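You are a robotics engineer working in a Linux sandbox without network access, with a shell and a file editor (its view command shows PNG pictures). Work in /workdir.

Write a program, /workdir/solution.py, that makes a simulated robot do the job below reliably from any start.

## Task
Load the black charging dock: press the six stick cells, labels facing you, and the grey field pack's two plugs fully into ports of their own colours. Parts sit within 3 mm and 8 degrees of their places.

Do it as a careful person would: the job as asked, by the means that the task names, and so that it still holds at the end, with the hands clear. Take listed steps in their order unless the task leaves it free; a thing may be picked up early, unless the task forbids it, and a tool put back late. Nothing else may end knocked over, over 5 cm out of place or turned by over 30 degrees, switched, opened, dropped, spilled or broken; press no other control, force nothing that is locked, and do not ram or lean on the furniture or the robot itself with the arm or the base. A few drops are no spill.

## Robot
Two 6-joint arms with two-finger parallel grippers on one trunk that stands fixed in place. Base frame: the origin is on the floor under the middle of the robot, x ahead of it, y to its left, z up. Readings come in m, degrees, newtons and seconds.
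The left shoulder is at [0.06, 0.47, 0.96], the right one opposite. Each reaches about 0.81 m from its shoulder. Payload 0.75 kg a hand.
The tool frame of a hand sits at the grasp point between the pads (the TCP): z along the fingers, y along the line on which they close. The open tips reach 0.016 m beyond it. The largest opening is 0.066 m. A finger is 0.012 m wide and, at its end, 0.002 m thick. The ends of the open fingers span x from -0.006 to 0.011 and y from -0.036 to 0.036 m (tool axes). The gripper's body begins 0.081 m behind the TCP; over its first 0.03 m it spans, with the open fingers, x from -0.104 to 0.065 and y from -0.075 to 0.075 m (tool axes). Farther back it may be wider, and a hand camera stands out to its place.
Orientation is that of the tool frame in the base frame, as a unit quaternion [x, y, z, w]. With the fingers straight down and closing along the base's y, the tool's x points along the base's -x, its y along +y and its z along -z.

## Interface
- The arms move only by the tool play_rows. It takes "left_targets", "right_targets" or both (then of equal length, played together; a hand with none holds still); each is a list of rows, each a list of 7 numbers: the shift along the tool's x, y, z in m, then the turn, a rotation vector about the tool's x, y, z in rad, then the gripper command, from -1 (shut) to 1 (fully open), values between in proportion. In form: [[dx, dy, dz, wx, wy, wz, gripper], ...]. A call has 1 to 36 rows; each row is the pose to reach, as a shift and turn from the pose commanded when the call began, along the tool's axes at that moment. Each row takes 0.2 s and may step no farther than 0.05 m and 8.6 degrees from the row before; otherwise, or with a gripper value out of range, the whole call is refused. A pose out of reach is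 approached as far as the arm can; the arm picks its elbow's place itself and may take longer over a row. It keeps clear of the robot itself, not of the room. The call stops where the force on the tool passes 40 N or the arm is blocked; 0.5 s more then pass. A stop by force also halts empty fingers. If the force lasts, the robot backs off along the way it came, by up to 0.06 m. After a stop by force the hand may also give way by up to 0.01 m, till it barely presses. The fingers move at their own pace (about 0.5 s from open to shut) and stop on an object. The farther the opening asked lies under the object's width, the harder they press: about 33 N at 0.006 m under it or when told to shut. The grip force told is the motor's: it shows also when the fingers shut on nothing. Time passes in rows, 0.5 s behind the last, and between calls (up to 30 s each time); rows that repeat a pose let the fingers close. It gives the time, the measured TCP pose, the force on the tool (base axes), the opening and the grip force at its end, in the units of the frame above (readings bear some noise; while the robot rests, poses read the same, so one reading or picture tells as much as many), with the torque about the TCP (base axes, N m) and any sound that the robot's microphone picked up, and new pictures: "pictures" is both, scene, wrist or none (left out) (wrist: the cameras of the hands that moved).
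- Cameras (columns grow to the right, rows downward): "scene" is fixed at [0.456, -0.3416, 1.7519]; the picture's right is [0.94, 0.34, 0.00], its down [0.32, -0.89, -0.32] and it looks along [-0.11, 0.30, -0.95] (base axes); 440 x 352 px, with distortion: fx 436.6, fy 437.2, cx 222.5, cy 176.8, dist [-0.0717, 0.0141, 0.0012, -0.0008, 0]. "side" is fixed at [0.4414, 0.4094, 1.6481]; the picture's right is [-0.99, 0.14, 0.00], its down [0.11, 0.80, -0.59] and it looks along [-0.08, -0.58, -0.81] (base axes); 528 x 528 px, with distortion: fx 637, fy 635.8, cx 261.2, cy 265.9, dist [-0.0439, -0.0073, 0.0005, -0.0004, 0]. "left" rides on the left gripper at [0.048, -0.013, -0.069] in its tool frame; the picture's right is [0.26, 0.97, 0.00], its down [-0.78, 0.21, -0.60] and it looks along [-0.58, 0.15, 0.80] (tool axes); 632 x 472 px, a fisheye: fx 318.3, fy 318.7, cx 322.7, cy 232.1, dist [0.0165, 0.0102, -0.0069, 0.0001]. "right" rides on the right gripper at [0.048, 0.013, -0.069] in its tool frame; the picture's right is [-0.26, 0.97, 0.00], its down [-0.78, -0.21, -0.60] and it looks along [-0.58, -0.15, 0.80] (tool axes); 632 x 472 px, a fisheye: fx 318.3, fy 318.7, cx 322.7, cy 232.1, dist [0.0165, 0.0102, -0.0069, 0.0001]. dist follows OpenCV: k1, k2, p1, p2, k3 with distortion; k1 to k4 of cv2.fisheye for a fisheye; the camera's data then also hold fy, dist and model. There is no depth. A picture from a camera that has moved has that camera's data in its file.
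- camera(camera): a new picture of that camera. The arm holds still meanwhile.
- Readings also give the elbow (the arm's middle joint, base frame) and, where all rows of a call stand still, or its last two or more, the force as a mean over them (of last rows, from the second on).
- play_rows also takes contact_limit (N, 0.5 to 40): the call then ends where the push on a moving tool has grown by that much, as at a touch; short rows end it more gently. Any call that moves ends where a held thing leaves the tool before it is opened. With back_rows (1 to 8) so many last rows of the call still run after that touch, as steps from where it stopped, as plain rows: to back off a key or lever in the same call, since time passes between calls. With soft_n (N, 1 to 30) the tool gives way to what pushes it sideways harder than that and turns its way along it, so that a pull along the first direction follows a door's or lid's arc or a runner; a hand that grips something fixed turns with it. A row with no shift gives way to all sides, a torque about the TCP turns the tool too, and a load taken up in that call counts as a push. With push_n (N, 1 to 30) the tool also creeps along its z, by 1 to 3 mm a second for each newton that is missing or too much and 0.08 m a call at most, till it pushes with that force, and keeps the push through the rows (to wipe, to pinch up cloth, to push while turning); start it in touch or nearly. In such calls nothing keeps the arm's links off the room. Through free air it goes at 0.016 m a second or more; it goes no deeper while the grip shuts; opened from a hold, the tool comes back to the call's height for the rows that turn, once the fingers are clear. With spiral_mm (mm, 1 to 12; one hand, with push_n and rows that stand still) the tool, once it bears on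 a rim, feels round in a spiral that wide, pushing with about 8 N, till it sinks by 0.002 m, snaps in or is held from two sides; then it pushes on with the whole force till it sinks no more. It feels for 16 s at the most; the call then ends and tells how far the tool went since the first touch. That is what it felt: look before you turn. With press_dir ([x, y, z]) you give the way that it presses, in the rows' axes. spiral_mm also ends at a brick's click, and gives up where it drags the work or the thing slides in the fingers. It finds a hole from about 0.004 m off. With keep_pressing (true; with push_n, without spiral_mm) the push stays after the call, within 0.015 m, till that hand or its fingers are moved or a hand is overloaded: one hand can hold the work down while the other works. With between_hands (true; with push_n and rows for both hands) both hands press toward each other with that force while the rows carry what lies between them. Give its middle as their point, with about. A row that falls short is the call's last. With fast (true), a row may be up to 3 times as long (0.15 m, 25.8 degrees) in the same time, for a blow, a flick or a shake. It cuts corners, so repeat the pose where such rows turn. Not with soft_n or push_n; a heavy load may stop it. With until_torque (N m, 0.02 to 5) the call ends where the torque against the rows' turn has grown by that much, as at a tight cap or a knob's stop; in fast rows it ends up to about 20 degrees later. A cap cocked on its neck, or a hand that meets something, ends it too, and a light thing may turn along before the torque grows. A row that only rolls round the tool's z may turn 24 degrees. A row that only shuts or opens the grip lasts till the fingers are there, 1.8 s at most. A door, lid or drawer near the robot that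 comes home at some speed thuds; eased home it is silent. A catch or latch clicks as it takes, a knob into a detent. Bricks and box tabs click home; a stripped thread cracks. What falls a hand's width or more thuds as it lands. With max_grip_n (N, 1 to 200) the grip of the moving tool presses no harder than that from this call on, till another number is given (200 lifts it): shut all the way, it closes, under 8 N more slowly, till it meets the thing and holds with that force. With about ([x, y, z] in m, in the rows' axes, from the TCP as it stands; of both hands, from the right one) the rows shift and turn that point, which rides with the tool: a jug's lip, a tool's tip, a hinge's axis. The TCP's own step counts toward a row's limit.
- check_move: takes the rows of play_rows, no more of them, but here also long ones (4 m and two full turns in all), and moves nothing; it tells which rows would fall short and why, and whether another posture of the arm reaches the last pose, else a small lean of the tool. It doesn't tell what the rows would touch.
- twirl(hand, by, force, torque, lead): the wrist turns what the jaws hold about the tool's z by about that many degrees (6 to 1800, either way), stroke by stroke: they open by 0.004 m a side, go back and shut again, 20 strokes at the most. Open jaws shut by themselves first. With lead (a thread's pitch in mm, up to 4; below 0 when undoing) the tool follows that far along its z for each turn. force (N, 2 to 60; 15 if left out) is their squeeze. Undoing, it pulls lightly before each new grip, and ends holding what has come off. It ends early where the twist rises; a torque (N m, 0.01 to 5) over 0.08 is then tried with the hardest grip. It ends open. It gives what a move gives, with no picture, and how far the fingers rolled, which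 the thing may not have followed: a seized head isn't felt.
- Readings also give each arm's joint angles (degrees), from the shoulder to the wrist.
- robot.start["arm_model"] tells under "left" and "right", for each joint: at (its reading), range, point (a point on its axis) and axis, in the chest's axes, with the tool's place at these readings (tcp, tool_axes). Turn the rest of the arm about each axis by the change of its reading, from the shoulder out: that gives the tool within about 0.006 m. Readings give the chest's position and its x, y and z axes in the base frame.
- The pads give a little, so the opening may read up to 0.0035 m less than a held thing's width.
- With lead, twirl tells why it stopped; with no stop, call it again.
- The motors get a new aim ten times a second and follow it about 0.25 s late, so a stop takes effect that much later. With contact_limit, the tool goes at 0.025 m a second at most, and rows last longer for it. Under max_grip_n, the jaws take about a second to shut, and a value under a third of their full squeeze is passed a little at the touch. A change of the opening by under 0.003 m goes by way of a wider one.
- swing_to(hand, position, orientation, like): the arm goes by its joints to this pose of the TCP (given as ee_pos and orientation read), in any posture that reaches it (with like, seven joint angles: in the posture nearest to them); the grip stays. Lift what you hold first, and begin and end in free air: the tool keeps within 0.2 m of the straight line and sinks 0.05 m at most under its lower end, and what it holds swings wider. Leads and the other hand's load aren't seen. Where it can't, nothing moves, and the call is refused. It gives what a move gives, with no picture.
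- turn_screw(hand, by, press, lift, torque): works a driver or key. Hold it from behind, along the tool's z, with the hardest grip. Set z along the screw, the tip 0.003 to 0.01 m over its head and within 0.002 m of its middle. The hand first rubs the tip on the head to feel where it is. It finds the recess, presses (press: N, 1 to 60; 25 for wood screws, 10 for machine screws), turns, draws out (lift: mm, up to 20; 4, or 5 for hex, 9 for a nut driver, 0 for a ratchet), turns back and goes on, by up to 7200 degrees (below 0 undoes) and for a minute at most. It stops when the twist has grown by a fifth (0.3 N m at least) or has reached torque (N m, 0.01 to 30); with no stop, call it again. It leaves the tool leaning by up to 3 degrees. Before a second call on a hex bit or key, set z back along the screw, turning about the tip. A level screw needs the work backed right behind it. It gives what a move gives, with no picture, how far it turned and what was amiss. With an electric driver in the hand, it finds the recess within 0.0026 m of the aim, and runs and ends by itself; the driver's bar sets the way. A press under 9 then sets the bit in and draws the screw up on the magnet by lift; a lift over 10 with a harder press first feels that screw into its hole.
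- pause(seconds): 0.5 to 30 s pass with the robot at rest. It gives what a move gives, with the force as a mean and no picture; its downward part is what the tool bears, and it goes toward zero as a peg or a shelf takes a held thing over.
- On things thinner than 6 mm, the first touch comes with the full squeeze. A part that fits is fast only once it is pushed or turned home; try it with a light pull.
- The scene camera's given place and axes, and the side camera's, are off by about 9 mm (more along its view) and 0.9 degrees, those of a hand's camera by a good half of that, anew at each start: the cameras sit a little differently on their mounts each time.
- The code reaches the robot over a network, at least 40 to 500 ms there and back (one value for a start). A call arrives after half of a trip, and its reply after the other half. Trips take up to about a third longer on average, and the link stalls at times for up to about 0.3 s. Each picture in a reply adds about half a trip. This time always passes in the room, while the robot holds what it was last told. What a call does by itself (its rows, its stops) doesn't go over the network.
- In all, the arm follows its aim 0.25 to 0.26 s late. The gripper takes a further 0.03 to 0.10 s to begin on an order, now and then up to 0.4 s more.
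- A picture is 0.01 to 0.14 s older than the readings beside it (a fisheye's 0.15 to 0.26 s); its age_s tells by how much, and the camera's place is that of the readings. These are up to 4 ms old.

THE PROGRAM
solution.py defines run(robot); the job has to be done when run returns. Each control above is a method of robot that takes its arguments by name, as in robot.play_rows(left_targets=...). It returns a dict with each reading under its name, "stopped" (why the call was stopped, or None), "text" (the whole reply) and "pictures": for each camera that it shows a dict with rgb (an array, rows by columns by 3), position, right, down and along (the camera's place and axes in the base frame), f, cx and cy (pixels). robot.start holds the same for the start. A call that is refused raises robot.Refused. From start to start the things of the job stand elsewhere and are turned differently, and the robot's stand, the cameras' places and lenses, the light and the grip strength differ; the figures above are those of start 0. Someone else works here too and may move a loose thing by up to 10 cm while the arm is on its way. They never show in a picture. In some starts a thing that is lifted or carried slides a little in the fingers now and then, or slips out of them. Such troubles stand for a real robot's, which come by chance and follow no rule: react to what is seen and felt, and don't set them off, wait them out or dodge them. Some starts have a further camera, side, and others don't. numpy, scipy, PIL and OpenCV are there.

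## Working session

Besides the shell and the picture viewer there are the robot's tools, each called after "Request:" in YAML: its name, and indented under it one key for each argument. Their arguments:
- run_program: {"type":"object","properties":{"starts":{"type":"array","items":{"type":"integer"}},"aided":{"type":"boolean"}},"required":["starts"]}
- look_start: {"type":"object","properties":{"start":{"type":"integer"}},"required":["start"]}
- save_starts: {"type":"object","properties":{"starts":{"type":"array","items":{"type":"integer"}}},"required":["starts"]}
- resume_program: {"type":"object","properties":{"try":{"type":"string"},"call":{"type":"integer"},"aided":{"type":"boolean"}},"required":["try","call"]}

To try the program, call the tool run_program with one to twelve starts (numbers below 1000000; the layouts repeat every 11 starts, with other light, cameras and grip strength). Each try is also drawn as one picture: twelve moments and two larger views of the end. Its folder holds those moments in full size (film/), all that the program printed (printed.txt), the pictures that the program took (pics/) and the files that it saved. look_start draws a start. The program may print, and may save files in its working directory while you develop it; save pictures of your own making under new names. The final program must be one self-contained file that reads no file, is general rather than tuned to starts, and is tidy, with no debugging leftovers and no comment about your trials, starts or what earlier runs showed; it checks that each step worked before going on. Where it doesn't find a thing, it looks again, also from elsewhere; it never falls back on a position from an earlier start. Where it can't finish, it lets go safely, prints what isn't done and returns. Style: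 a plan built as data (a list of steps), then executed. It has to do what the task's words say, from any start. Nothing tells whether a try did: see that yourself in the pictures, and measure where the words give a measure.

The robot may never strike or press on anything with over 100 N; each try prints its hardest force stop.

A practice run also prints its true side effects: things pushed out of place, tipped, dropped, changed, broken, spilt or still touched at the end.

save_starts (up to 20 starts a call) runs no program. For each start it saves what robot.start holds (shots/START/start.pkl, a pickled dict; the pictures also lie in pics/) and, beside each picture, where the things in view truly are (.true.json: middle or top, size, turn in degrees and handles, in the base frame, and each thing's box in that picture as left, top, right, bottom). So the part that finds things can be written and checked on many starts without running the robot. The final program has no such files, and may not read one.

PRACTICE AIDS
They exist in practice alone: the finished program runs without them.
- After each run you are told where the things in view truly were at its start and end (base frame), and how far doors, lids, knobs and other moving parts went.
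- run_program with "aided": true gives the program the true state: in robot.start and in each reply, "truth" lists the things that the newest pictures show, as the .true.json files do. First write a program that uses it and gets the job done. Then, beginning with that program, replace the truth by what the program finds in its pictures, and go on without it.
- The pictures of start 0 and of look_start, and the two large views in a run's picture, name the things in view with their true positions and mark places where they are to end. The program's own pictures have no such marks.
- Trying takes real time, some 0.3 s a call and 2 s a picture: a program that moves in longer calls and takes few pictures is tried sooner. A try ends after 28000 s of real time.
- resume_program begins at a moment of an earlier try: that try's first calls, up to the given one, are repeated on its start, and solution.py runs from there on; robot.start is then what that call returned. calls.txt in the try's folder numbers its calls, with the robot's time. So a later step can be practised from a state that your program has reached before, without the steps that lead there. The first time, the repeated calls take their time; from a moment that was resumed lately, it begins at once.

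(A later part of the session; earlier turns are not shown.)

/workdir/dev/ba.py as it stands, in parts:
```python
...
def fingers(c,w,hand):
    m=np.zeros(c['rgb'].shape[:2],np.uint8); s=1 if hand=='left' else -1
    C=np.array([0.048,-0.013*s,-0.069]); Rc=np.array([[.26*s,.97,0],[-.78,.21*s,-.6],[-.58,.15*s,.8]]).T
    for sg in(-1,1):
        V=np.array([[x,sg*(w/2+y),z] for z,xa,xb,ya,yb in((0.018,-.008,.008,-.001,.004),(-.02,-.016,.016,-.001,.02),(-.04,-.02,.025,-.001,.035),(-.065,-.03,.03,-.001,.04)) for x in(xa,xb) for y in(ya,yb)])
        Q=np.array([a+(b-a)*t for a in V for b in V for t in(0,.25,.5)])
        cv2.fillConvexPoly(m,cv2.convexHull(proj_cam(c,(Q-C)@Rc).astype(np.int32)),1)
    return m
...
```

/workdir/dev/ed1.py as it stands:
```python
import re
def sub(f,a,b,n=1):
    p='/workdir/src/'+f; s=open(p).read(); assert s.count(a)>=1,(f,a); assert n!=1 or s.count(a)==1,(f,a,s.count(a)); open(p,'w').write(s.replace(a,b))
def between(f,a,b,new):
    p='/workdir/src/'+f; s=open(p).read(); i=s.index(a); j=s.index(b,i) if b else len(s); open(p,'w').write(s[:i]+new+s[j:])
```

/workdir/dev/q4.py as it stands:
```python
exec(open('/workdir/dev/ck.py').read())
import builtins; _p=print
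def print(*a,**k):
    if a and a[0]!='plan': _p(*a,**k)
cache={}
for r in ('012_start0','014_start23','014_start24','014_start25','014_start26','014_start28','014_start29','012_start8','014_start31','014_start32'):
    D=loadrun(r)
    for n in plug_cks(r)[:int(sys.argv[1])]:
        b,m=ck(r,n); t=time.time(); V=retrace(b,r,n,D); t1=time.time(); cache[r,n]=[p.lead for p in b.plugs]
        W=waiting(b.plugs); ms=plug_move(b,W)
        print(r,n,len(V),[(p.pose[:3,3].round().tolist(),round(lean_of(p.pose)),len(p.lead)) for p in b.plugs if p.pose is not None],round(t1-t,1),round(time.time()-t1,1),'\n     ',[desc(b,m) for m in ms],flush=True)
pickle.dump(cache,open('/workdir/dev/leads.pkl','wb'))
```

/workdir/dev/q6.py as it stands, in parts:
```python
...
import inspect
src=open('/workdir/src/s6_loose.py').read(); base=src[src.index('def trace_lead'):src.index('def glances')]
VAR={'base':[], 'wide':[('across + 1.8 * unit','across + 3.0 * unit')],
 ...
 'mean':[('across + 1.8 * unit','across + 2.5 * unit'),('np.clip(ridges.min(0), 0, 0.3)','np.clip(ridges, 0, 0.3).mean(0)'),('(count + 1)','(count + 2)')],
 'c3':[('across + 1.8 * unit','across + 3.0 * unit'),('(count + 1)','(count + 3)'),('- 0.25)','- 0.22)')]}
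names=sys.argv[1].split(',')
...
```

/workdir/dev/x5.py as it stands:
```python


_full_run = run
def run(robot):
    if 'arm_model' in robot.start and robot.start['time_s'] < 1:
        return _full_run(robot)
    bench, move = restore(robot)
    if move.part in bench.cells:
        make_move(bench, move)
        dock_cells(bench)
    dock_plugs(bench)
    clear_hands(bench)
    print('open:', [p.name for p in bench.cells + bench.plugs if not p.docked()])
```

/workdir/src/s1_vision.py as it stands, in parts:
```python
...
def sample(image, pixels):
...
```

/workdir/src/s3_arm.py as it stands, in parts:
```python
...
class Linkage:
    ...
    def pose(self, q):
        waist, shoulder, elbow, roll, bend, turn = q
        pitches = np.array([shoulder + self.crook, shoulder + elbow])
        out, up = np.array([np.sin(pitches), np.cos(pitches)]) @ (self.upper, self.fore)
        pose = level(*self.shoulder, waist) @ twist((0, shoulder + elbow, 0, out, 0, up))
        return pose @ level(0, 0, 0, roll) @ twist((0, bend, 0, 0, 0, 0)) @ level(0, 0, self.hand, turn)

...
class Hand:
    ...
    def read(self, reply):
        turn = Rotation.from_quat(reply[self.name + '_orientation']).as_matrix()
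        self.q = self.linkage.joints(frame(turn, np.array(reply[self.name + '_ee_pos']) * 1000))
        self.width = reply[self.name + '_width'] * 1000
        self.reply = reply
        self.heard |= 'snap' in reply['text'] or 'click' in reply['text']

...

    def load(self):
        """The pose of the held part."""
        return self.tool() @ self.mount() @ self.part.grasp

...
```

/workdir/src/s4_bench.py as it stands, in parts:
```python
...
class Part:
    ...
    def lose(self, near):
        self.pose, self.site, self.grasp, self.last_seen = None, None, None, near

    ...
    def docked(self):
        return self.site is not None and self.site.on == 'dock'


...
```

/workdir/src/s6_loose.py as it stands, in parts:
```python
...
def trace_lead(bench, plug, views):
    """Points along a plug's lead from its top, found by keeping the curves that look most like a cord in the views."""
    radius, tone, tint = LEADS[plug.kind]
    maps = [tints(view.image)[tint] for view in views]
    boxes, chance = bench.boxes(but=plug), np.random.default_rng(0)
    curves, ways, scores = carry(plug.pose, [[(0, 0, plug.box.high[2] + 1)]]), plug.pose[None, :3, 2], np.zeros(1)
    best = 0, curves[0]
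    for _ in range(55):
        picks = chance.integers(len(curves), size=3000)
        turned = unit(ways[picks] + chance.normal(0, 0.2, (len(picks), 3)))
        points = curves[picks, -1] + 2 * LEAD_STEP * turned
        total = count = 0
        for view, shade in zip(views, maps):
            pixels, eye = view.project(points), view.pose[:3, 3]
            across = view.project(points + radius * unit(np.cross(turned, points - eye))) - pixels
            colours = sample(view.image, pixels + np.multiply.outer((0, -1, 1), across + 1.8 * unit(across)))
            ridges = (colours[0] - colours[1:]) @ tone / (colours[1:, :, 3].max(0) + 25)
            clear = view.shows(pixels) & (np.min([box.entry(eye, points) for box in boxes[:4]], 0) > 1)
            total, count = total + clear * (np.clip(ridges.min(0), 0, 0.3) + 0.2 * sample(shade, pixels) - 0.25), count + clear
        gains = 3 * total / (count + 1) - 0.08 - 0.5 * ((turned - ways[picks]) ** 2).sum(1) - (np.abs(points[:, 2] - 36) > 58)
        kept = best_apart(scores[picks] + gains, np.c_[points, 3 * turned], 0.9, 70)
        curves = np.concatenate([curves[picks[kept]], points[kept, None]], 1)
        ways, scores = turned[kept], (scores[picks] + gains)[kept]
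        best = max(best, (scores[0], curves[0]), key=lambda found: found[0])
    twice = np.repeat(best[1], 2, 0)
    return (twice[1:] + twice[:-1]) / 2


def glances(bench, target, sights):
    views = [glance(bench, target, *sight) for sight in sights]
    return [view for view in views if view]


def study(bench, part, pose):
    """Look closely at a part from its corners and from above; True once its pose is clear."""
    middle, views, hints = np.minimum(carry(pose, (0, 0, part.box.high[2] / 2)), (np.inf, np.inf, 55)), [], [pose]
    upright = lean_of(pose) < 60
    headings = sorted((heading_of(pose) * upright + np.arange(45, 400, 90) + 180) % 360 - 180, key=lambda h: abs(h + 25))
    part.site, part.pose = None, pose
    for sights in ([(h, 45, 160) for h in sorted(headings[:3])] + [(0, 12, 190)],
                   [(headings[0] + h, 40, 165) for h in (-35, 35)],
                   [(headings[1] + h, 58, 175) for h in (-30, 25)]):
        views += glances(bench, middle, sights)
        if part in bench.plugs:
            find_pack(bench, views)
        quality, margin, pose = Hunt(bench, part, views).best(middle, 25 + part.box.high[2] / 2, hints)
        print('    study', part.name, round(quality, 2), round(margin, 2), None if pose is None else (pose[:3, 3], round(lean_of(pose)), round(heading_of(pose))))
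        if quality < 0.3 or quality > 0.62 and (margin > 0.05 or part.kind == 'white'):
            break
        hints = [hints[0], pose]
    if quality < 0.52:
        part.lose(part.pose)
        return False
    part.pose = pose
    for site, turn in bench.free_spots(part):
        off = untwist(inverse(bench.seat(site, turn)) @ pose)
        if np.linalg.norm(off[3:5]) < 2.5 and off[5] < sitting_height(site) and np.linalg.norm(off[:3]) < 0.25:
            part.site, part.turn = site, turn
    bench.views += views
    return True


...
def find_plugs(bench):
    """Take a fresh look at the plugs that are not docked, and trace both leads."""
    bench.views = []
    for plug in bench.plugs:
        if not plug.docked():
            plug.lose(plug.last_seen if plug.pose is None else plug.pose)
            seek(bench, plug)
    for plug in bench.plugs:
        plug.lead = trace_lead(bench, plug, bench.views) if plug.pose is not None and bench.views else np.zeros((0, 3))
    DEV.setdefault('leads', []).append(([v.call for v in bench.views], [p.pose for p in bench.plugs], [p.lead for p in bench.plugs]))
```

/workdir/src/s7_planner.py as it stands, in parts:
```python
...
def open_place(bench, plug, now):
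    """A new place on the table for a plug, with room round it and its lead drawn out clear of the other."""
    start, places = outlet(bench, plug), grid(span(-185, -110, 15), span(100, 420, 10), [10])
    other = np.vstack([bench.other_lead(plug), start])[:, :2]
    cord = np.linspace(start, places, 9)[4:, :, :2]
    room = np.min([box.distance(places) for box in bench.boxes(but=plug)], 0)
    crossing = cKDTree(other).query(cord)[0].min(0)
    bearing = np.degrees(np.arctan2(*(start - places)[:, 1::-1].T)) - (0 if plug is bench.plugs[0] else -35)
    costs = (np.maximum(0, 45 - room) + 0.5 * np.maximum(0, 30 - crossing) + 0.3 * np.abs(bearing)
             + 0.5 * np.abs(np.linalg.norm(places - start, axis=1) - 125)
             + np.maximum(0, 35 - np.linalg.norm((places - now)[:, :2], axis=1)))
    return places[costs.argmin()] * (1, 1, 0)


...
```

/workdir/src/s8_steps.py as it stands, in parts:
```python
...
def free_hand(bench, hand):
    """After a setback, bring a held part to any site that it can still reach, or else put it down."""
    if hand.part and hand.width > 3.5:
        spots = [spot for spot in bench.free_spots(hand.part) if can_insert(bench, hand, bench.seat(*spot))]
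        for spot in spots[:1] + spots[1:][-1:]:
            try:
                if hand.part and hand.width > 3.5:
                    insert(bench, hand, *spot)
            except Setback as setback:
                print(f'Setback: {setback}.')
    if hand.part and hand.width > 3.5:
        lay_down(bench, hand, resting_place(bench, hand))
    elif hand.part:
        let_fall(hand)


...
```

```bash
cd /workdir && cat > /tmp/e.py <<'EOF'
exec(open('/workdir/dev/ed1.py').read())
sub('s6_loose.py','across + 1.8 * unit','across + 2.7 * unit')
sub('s6_loose.py','np.clip(ridges.min(0), 0, 0.3) + 0.2 * sample(shade, pixels) - 0.25','np.clip(ridges, 0, 0.3).mean(0) + 0.2 * sample(shade, pixels) - 0.25')
sub('s6_loose.py','(count + 1)','(count + 3)')
sub('s7_planner.py',"(0 if plug is bench.plugs[0] else -35)","(5 if plug is bench.plugs[0] else -35)")
sub('s7_planner.py',"0.3 * np.abs(bearing)","0.6 * np.abs(bearing)")
EOF
python3 /tmp/e.py; python3 dev/q4.py 6 2>&1 | cut -c1-200
```

```text
012_start0 308 8 [([-97.0, 240.0, -1.0], 1, 99), ([-97.0, 274.0, -1.0], 3, 111)] 5.1 1.8 
      ['y r s0 t40 d10 g10>wide spare ,0 hz0.00']
012_start0 418 13 [([-93.0, 242.0, -0.0], 0, 111), ([-83.0, 254.0, 0.0], 23, 111)] 8.5 12.0 
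      ['PULL y r s=32 at [-93. 248.  58.] z[ 0.4  0.7 -0.6] to [-184.  286.   60.] hz0.59']
012_start0 544 10 [([-136.0, 182.0, 19.0], 15, 111), ([-80.0, 258.0, -0.0], 34, 111)] 4.7 1.8 
      ['y r s0 t55 d10 g10>yellow port,0 hz0.00']
012_start0 601 8 [([-136.0, 182.0, 19.0], 15, 111), ([-136.0, 216.0, 17.0], 3, 111)] 5.2 1.8 
      ['y r s90 t50 d10 g10>wide spare ,0 hz0.33']
012_start0 646 4 [([-136.0, 181.0, 23.0], 35, 111), ([0.0, 179.0, 17.0], 2, 9)] 3.3 1.8 
      ['y l s0 t25 d10 g10>wide spare ,0 hz0.00']
012_start0 719 5 [([-1.0, 150.0, 29.0], 11, 111), ([0.0, 179.0, 17.0], 2, 9)] 3.9 5.4 
      ['PULL y l s=49 at [ 15. 181.  65.] z[ 0.4 -0.7 -0.6] to [-172.  320.   40.] hz0.02']
014_start23 334 14 [([-97.0, 240.0, -0.0], 2, 111), ([-67.0, 230.0, -0.0], 1, 111)] 8.6 19.4 
      ['PULL w l s=14 at [-68. 230.  37.] z[-0.4 -0.7 -0.6] to [-186.  340.   39.] hz0.12']
014_start23 360 8 [([-102.0, 243.0, 4.0], 38, 111), ([-68.0, 230.0, 1.0], 56, 111)] 4.7 21.4 
      ['PULL y l s=18 at [-77. 235.  41.] z[ 0.7  0.3 -0.6] to [-167.  335.   44.] hz0.10']
014_start23 386 8 [([-100.0, 241.0, -0.0], 2, 95), ([-68.0, 229.0, 2.0], 63, 111)] 5.0 2.8 
      ['y l s90 t15 d10 g24>wide spare ,0 hz0.14']
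014_start24 319 8 [([-265.0, 172.0, -14.0], 55, 111), ([-95.0, 245.0, 2.0], 35, 111)] 4.3 2.6 
      ['y l s180 t45 d10 g10>wide spare ,180 hz0.00']
014_start24 416 4 [([-177.0, 142.0, 7.0], 54, 111), ([0.0, 180.0, 18.0], 3, 111)] 2.8 6.1 
      ['y l s180 t45 d10 g10>wide spare ,180 hz0.00']
014_start24 459 4 [([-136.0, 182.0, 17.0], 1, 111), ([0.0, 180.0, 18.0], 3, 111)] 3.3 0.7 
      ['y l s270 t15 d10 g24>yellow port,0 hz1.44']
014_start24 477 4 [([-136.0, 182.0, 17.0], 1, 111), ([0.0, 180.0, 18.0], 3, 111)] 3.3 0.7 
      ['y l s270 t15 d10 g24>yellow port,0 hz1.77']
014_start25 322 8 [([-97.0, 240.0, -1.0], 0, 97), ([-95.0, 274.0, -1.0], 1, 111)] 5.2 1.8 
      ['y l s270 t40 d10 g10>wide spare ,0 hz0.00']
014_start25 351 8 [([-96.0, 240.0, -0.0], 0, 97), ([-94.0, 275.0, -0.0], 7, 111)] 4.6 2.1 
      ['y l s270 t40 d10 g10>wide spare ,0 hz0.00']
014_start25 395 4 [([-96.0, 240.0, -1.0], 0, 111), ([-47.0, 268.0, -0.0], 35, 111)] 3.3 2.1 
      ['y r s0 t35 d10 g10>wide spare ,0 hz0.00']
014_start25 455 8 [([-136.0, 182.0, 18.0], 12, 111), ([-47.0, 269.0, -1.0], 35, 111)] 5.5 0.6 
      ['y r s0 t55 d10 g10>yellow port,0 hz0.00']
014_start26 326 8 [([-97.0, 240.0, -0.0], 5, 111), ([-97.0, 273.0, -1.0], 1, 111)] 4.4 3.4 
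      ['y l s0 t45 d10 g10>yellow port,0 hz0.00']
014_start26 370 4 [([-97.0, 240.0, 0.0], 18, 111), ([-0.0, 180.0, 17.0], 2, 111)] 2.4 36.1 
      ['PULL y l s=21 at [-80. 243.  47.] z[ 0.7  0.3 -0.6] to [-173.  272.   50.] hz2.49']
014_start28 312 14 [([-98.0, 240.0, -0.0], 0, 111), ([-165.0, 158.0, 0.0], 9, 111)] 7.7 5.9 
      ['y l s0 t30 d10 g10>wide spare ,0 hz0.00']
014_start28 403 12 [([-98.0, 240.0, 0.0], 8, 111), ([-136.0, 216.0, 18.0], 3, 111)] 5.7 3.9 
      ['y l s0 t45 d10 g10>yellow port,0 hz0.00']
014_start28 454 6 [([-85.0, 250.0, 3.0], 50, 111), ([-0.0, 180.0, 17.0], 1, 111)] 3.7 7.9 
      ['y l s0 t50 d10 g10>yellow port,0 hz0.00']
014_start29 399 8 [([-96.0, 240.0, -1.0], 1, 111), ([-177.0, 191.0, 0.0], 12, 111)] 4.2 3.9 
      ['y l s0 t25 d10 g10>wide spare ,0 hz0.00']
014_start29 453 8 [([-91.0, 239.0, 0.0], 7, 111), ([0.0, 180.0, 18.0], 1, 111)] 4.1 20.2 
      ['PULL y l s=32 at [-92. 251.  58.] z[-0.1  0.2 -1. ] to [-187.  290.   60.] hz1.61']
014_start29 594 6 [([-89.0, 190.0, 15.0], 49, 111), ([0.0, 180.0, 18.0], 1, 73)] 4.0 10.6 
      ['PULL y l s=46 at [-87. 175.  62.] z[ 0.  -0.2 -1. ] to [-185.  275.   53.] hz0.00']
014_start29 644 8 [([-136.0, 183.0, 18.0], 8, 111), ([0.0, 180.0, 18.0], 1, 1)] 4.8 0.5 
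      ['y l s270 t15 d10 g24>yellow port,0 hz1.03']
014_start29 669 8 [([-136.0, 183.0, 18.0], 9, 111), ([0.0, 180.0, 18.0], 1, 1)] 4.2 0.6 
      ['y l s270 t10 d10 g24>yellow port,0 hz1.46']
014_start29 694 8 [([-136.0, 183.0, 18.0], 8, 111), ([0.0, 180.0, 18.0], 1, 1)] 5.3 0.5 
      ['y l s270 t10 d10 g24>yellow port,0 hz1.96']
012_start8 274 10 [([-68.0, 198.0, 1.0], 32, 111), ([-201.0, 195.0, 1.0], 14, 111)] 5.4 2.8 
      ['y r s180 t40 d10 g24>wide spare ,180 hz0.00']
012_start8 359 10 [([-64.0, 171.0, 2.0], 19, 111), ([-201.0, 195.0, 0.0], 14, 111)] 6.0 3.4 
      ['y r s90 t35 d10 g10>wide spare ,0 hz0.00']
012_start8 427 4 [([-64.0, 171.0, 2.0], 19, 111), ([-0.0, 180.0, 17.0], 1, 9)] 2.8 3.4 
      ['y r s90 t35 d10 g10>wide spare ,0 hz0.00']
012_start8 475 4 [([-136.0, 182.0, 20.0], 10, 111), ([-0.0, 180.0, 17.0], 1, 7)] 2.8 1.7 
      ['y r s0 t55 d10 g10>yellow port,0 hz0.00']
014_start31 328 8 [([-96.0, 240.0, -0.0], 0, 111), ([-47.0, 180.0, -0.0], 0, 111)] 5.1 2.8 
      ['y r s90 t35 d10 g10>wide spare ,0 hz0.81']
014_start31 385 8 [([-89.0, 239.0, -0.0], 2, 111), ([-136.0, 217.0, 19.0], 13, 111)] 4.1 2.7 
      ['y l s0 t20 d10 g10>wide spare ,0 hz0.00']
014_start31 433 4 [([-89.0, 239.0, 2.0], 18, 107), ([-0.0, 180.0, 17.0], 1, 111)] 3.2 24.6 
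      ['PULL y l s=32 at [-73. 247.  58.] z[ 0.4 -0.3 -0.9] to [-172.  294.   61.] hz1.70']
014_start31 473 4 [([-136.0, 182.0, 20.0], 16, 109), ([-0.0, 180.0, 17.0], 1, 111)] 3.4 21.0 
      ['y l s270 t45 d10 g10>yellow port,0 hz5.09']
014_start32 309 8 [([-97.0, 240.0, -0.0], 1, 81), ([-97.0, 274.0, -1.0], 3, 111)] 5.5 17.8 
      ['PULL y l s=42 at [-111.  246.   60.] z[ 0.2 -0.  -1. ] to [-193.  276.   63.] hz0.06']
014_start32 379 10 [([-83.0, 248.0, 1.0], 15, 111), ([-130.0, 213.0, 27.0], 21, 57)] 5.8 13.7 
      ['PULL y l s=28 at [-101.  251.   54.] z[ 0.2 -0.1 -1. ] to [-200.  274.   57.] hz0.01']
014_start32 415 6 [([-78.0, 221.0, 1.0], 41, 111), ([-130.0, 214.0, 28.0], 21, 55)] 4.5 15.6 
      ['PULL y l s=56 at [-126.  246.   42.] z[-0.1 -0.2 -1. ] to [-178.  286.   46.] hz0.06']
014_start32 452 8 [([-81.0, 222.0, 2.0], 41, 45), ([-130.0, 214.0, 28.0], 21, 57)] 5.2 15.3 
      ['PULL y l s=32 at [-106.  255.   43.] z[ 0.2 -0.1 -1. ] to [-202.  296.   46.] hz0.16']
014_start32 490 8 [([-82.0, 222.0, 2.0], 42, 97), ([-130.0, 214.0, 28.0], 21, 57)] 5.0 16.5 
      ['PULL y l s=56 at [-127.  247.   43.] z[-0.1 -0.2 -1. ] to [-178.  286.   46.] hz0.01']
014_start32 528 8 [([-82.0, 221.0, 2.0], 42, 95), ([-130.0, 214.0, 28.0], 21, 57)] 5.8 16.1 
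      ['PULL y l s=32 at [-107.  256.   43.] z[ 0.2 -0.1 -1. ] to [-201.  297.   46.] hz0.17']
```

```bash
cd /workdir && cat > /tmp/e.py <<'EOF'
exec(open('/workdir/dev/ed1.py').read())
sub('s6_loose.py',"""        if not plug.docked():
            plug.lose(plug.last_seen if plug.pose is None else plug.pose)
""","""        if plug.docked():
            bench.views += glances(bench, plug.pose[:3, 3] + (-20, 20, 40), [(-60, 35, 190), (0, 45, 190)])
        else:
            plug.lose(plug.last_seen if plug.pose is None else plug.pose)
""")
sub('s6_loose.py',"np.linalg.norm(off[:3]) < 0.25:","np.linalg.norm(off[:3]) < (0.4 if site.on == 'rack' else 0.2):")
sub('s3_arm.py','''    def load(self):''','''    def holds(self):
        """Whether something as thick as a part is between the fingers."""
        return self.part is not None and self.width > 4.5

    def load(self):''')
sub('s4_bench.py',"and hand.width > 3.5","and hand.holds()")
sub('s8_steps.py',"hand.part and hand.width > 3.5","hand.holds()",3)
EOF
python3 /tmp/e.py && grep -n "3\.5" src/s[48]*.py; ./mk.sh dev/x5.py && python3 -m pyflakes solution.py 2>/dev/null | head
```

```text
src/s8_steps.py:37:    for allowed in (3, 3.5, 4.5):
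src/s8_steps.py:121:        hand.go([hand.raised(hand.q, floor + 14)] + [hand.raised(mouth, floor + 14)] * 2 + [hand.raised(mouth, floor + 3.5)], 5.0)
src/s8_steps.py:151:                drags[-side] = np.clip(drags[-side] + 0.35 * (goal[1] - y), -3.5, 3.5)
```

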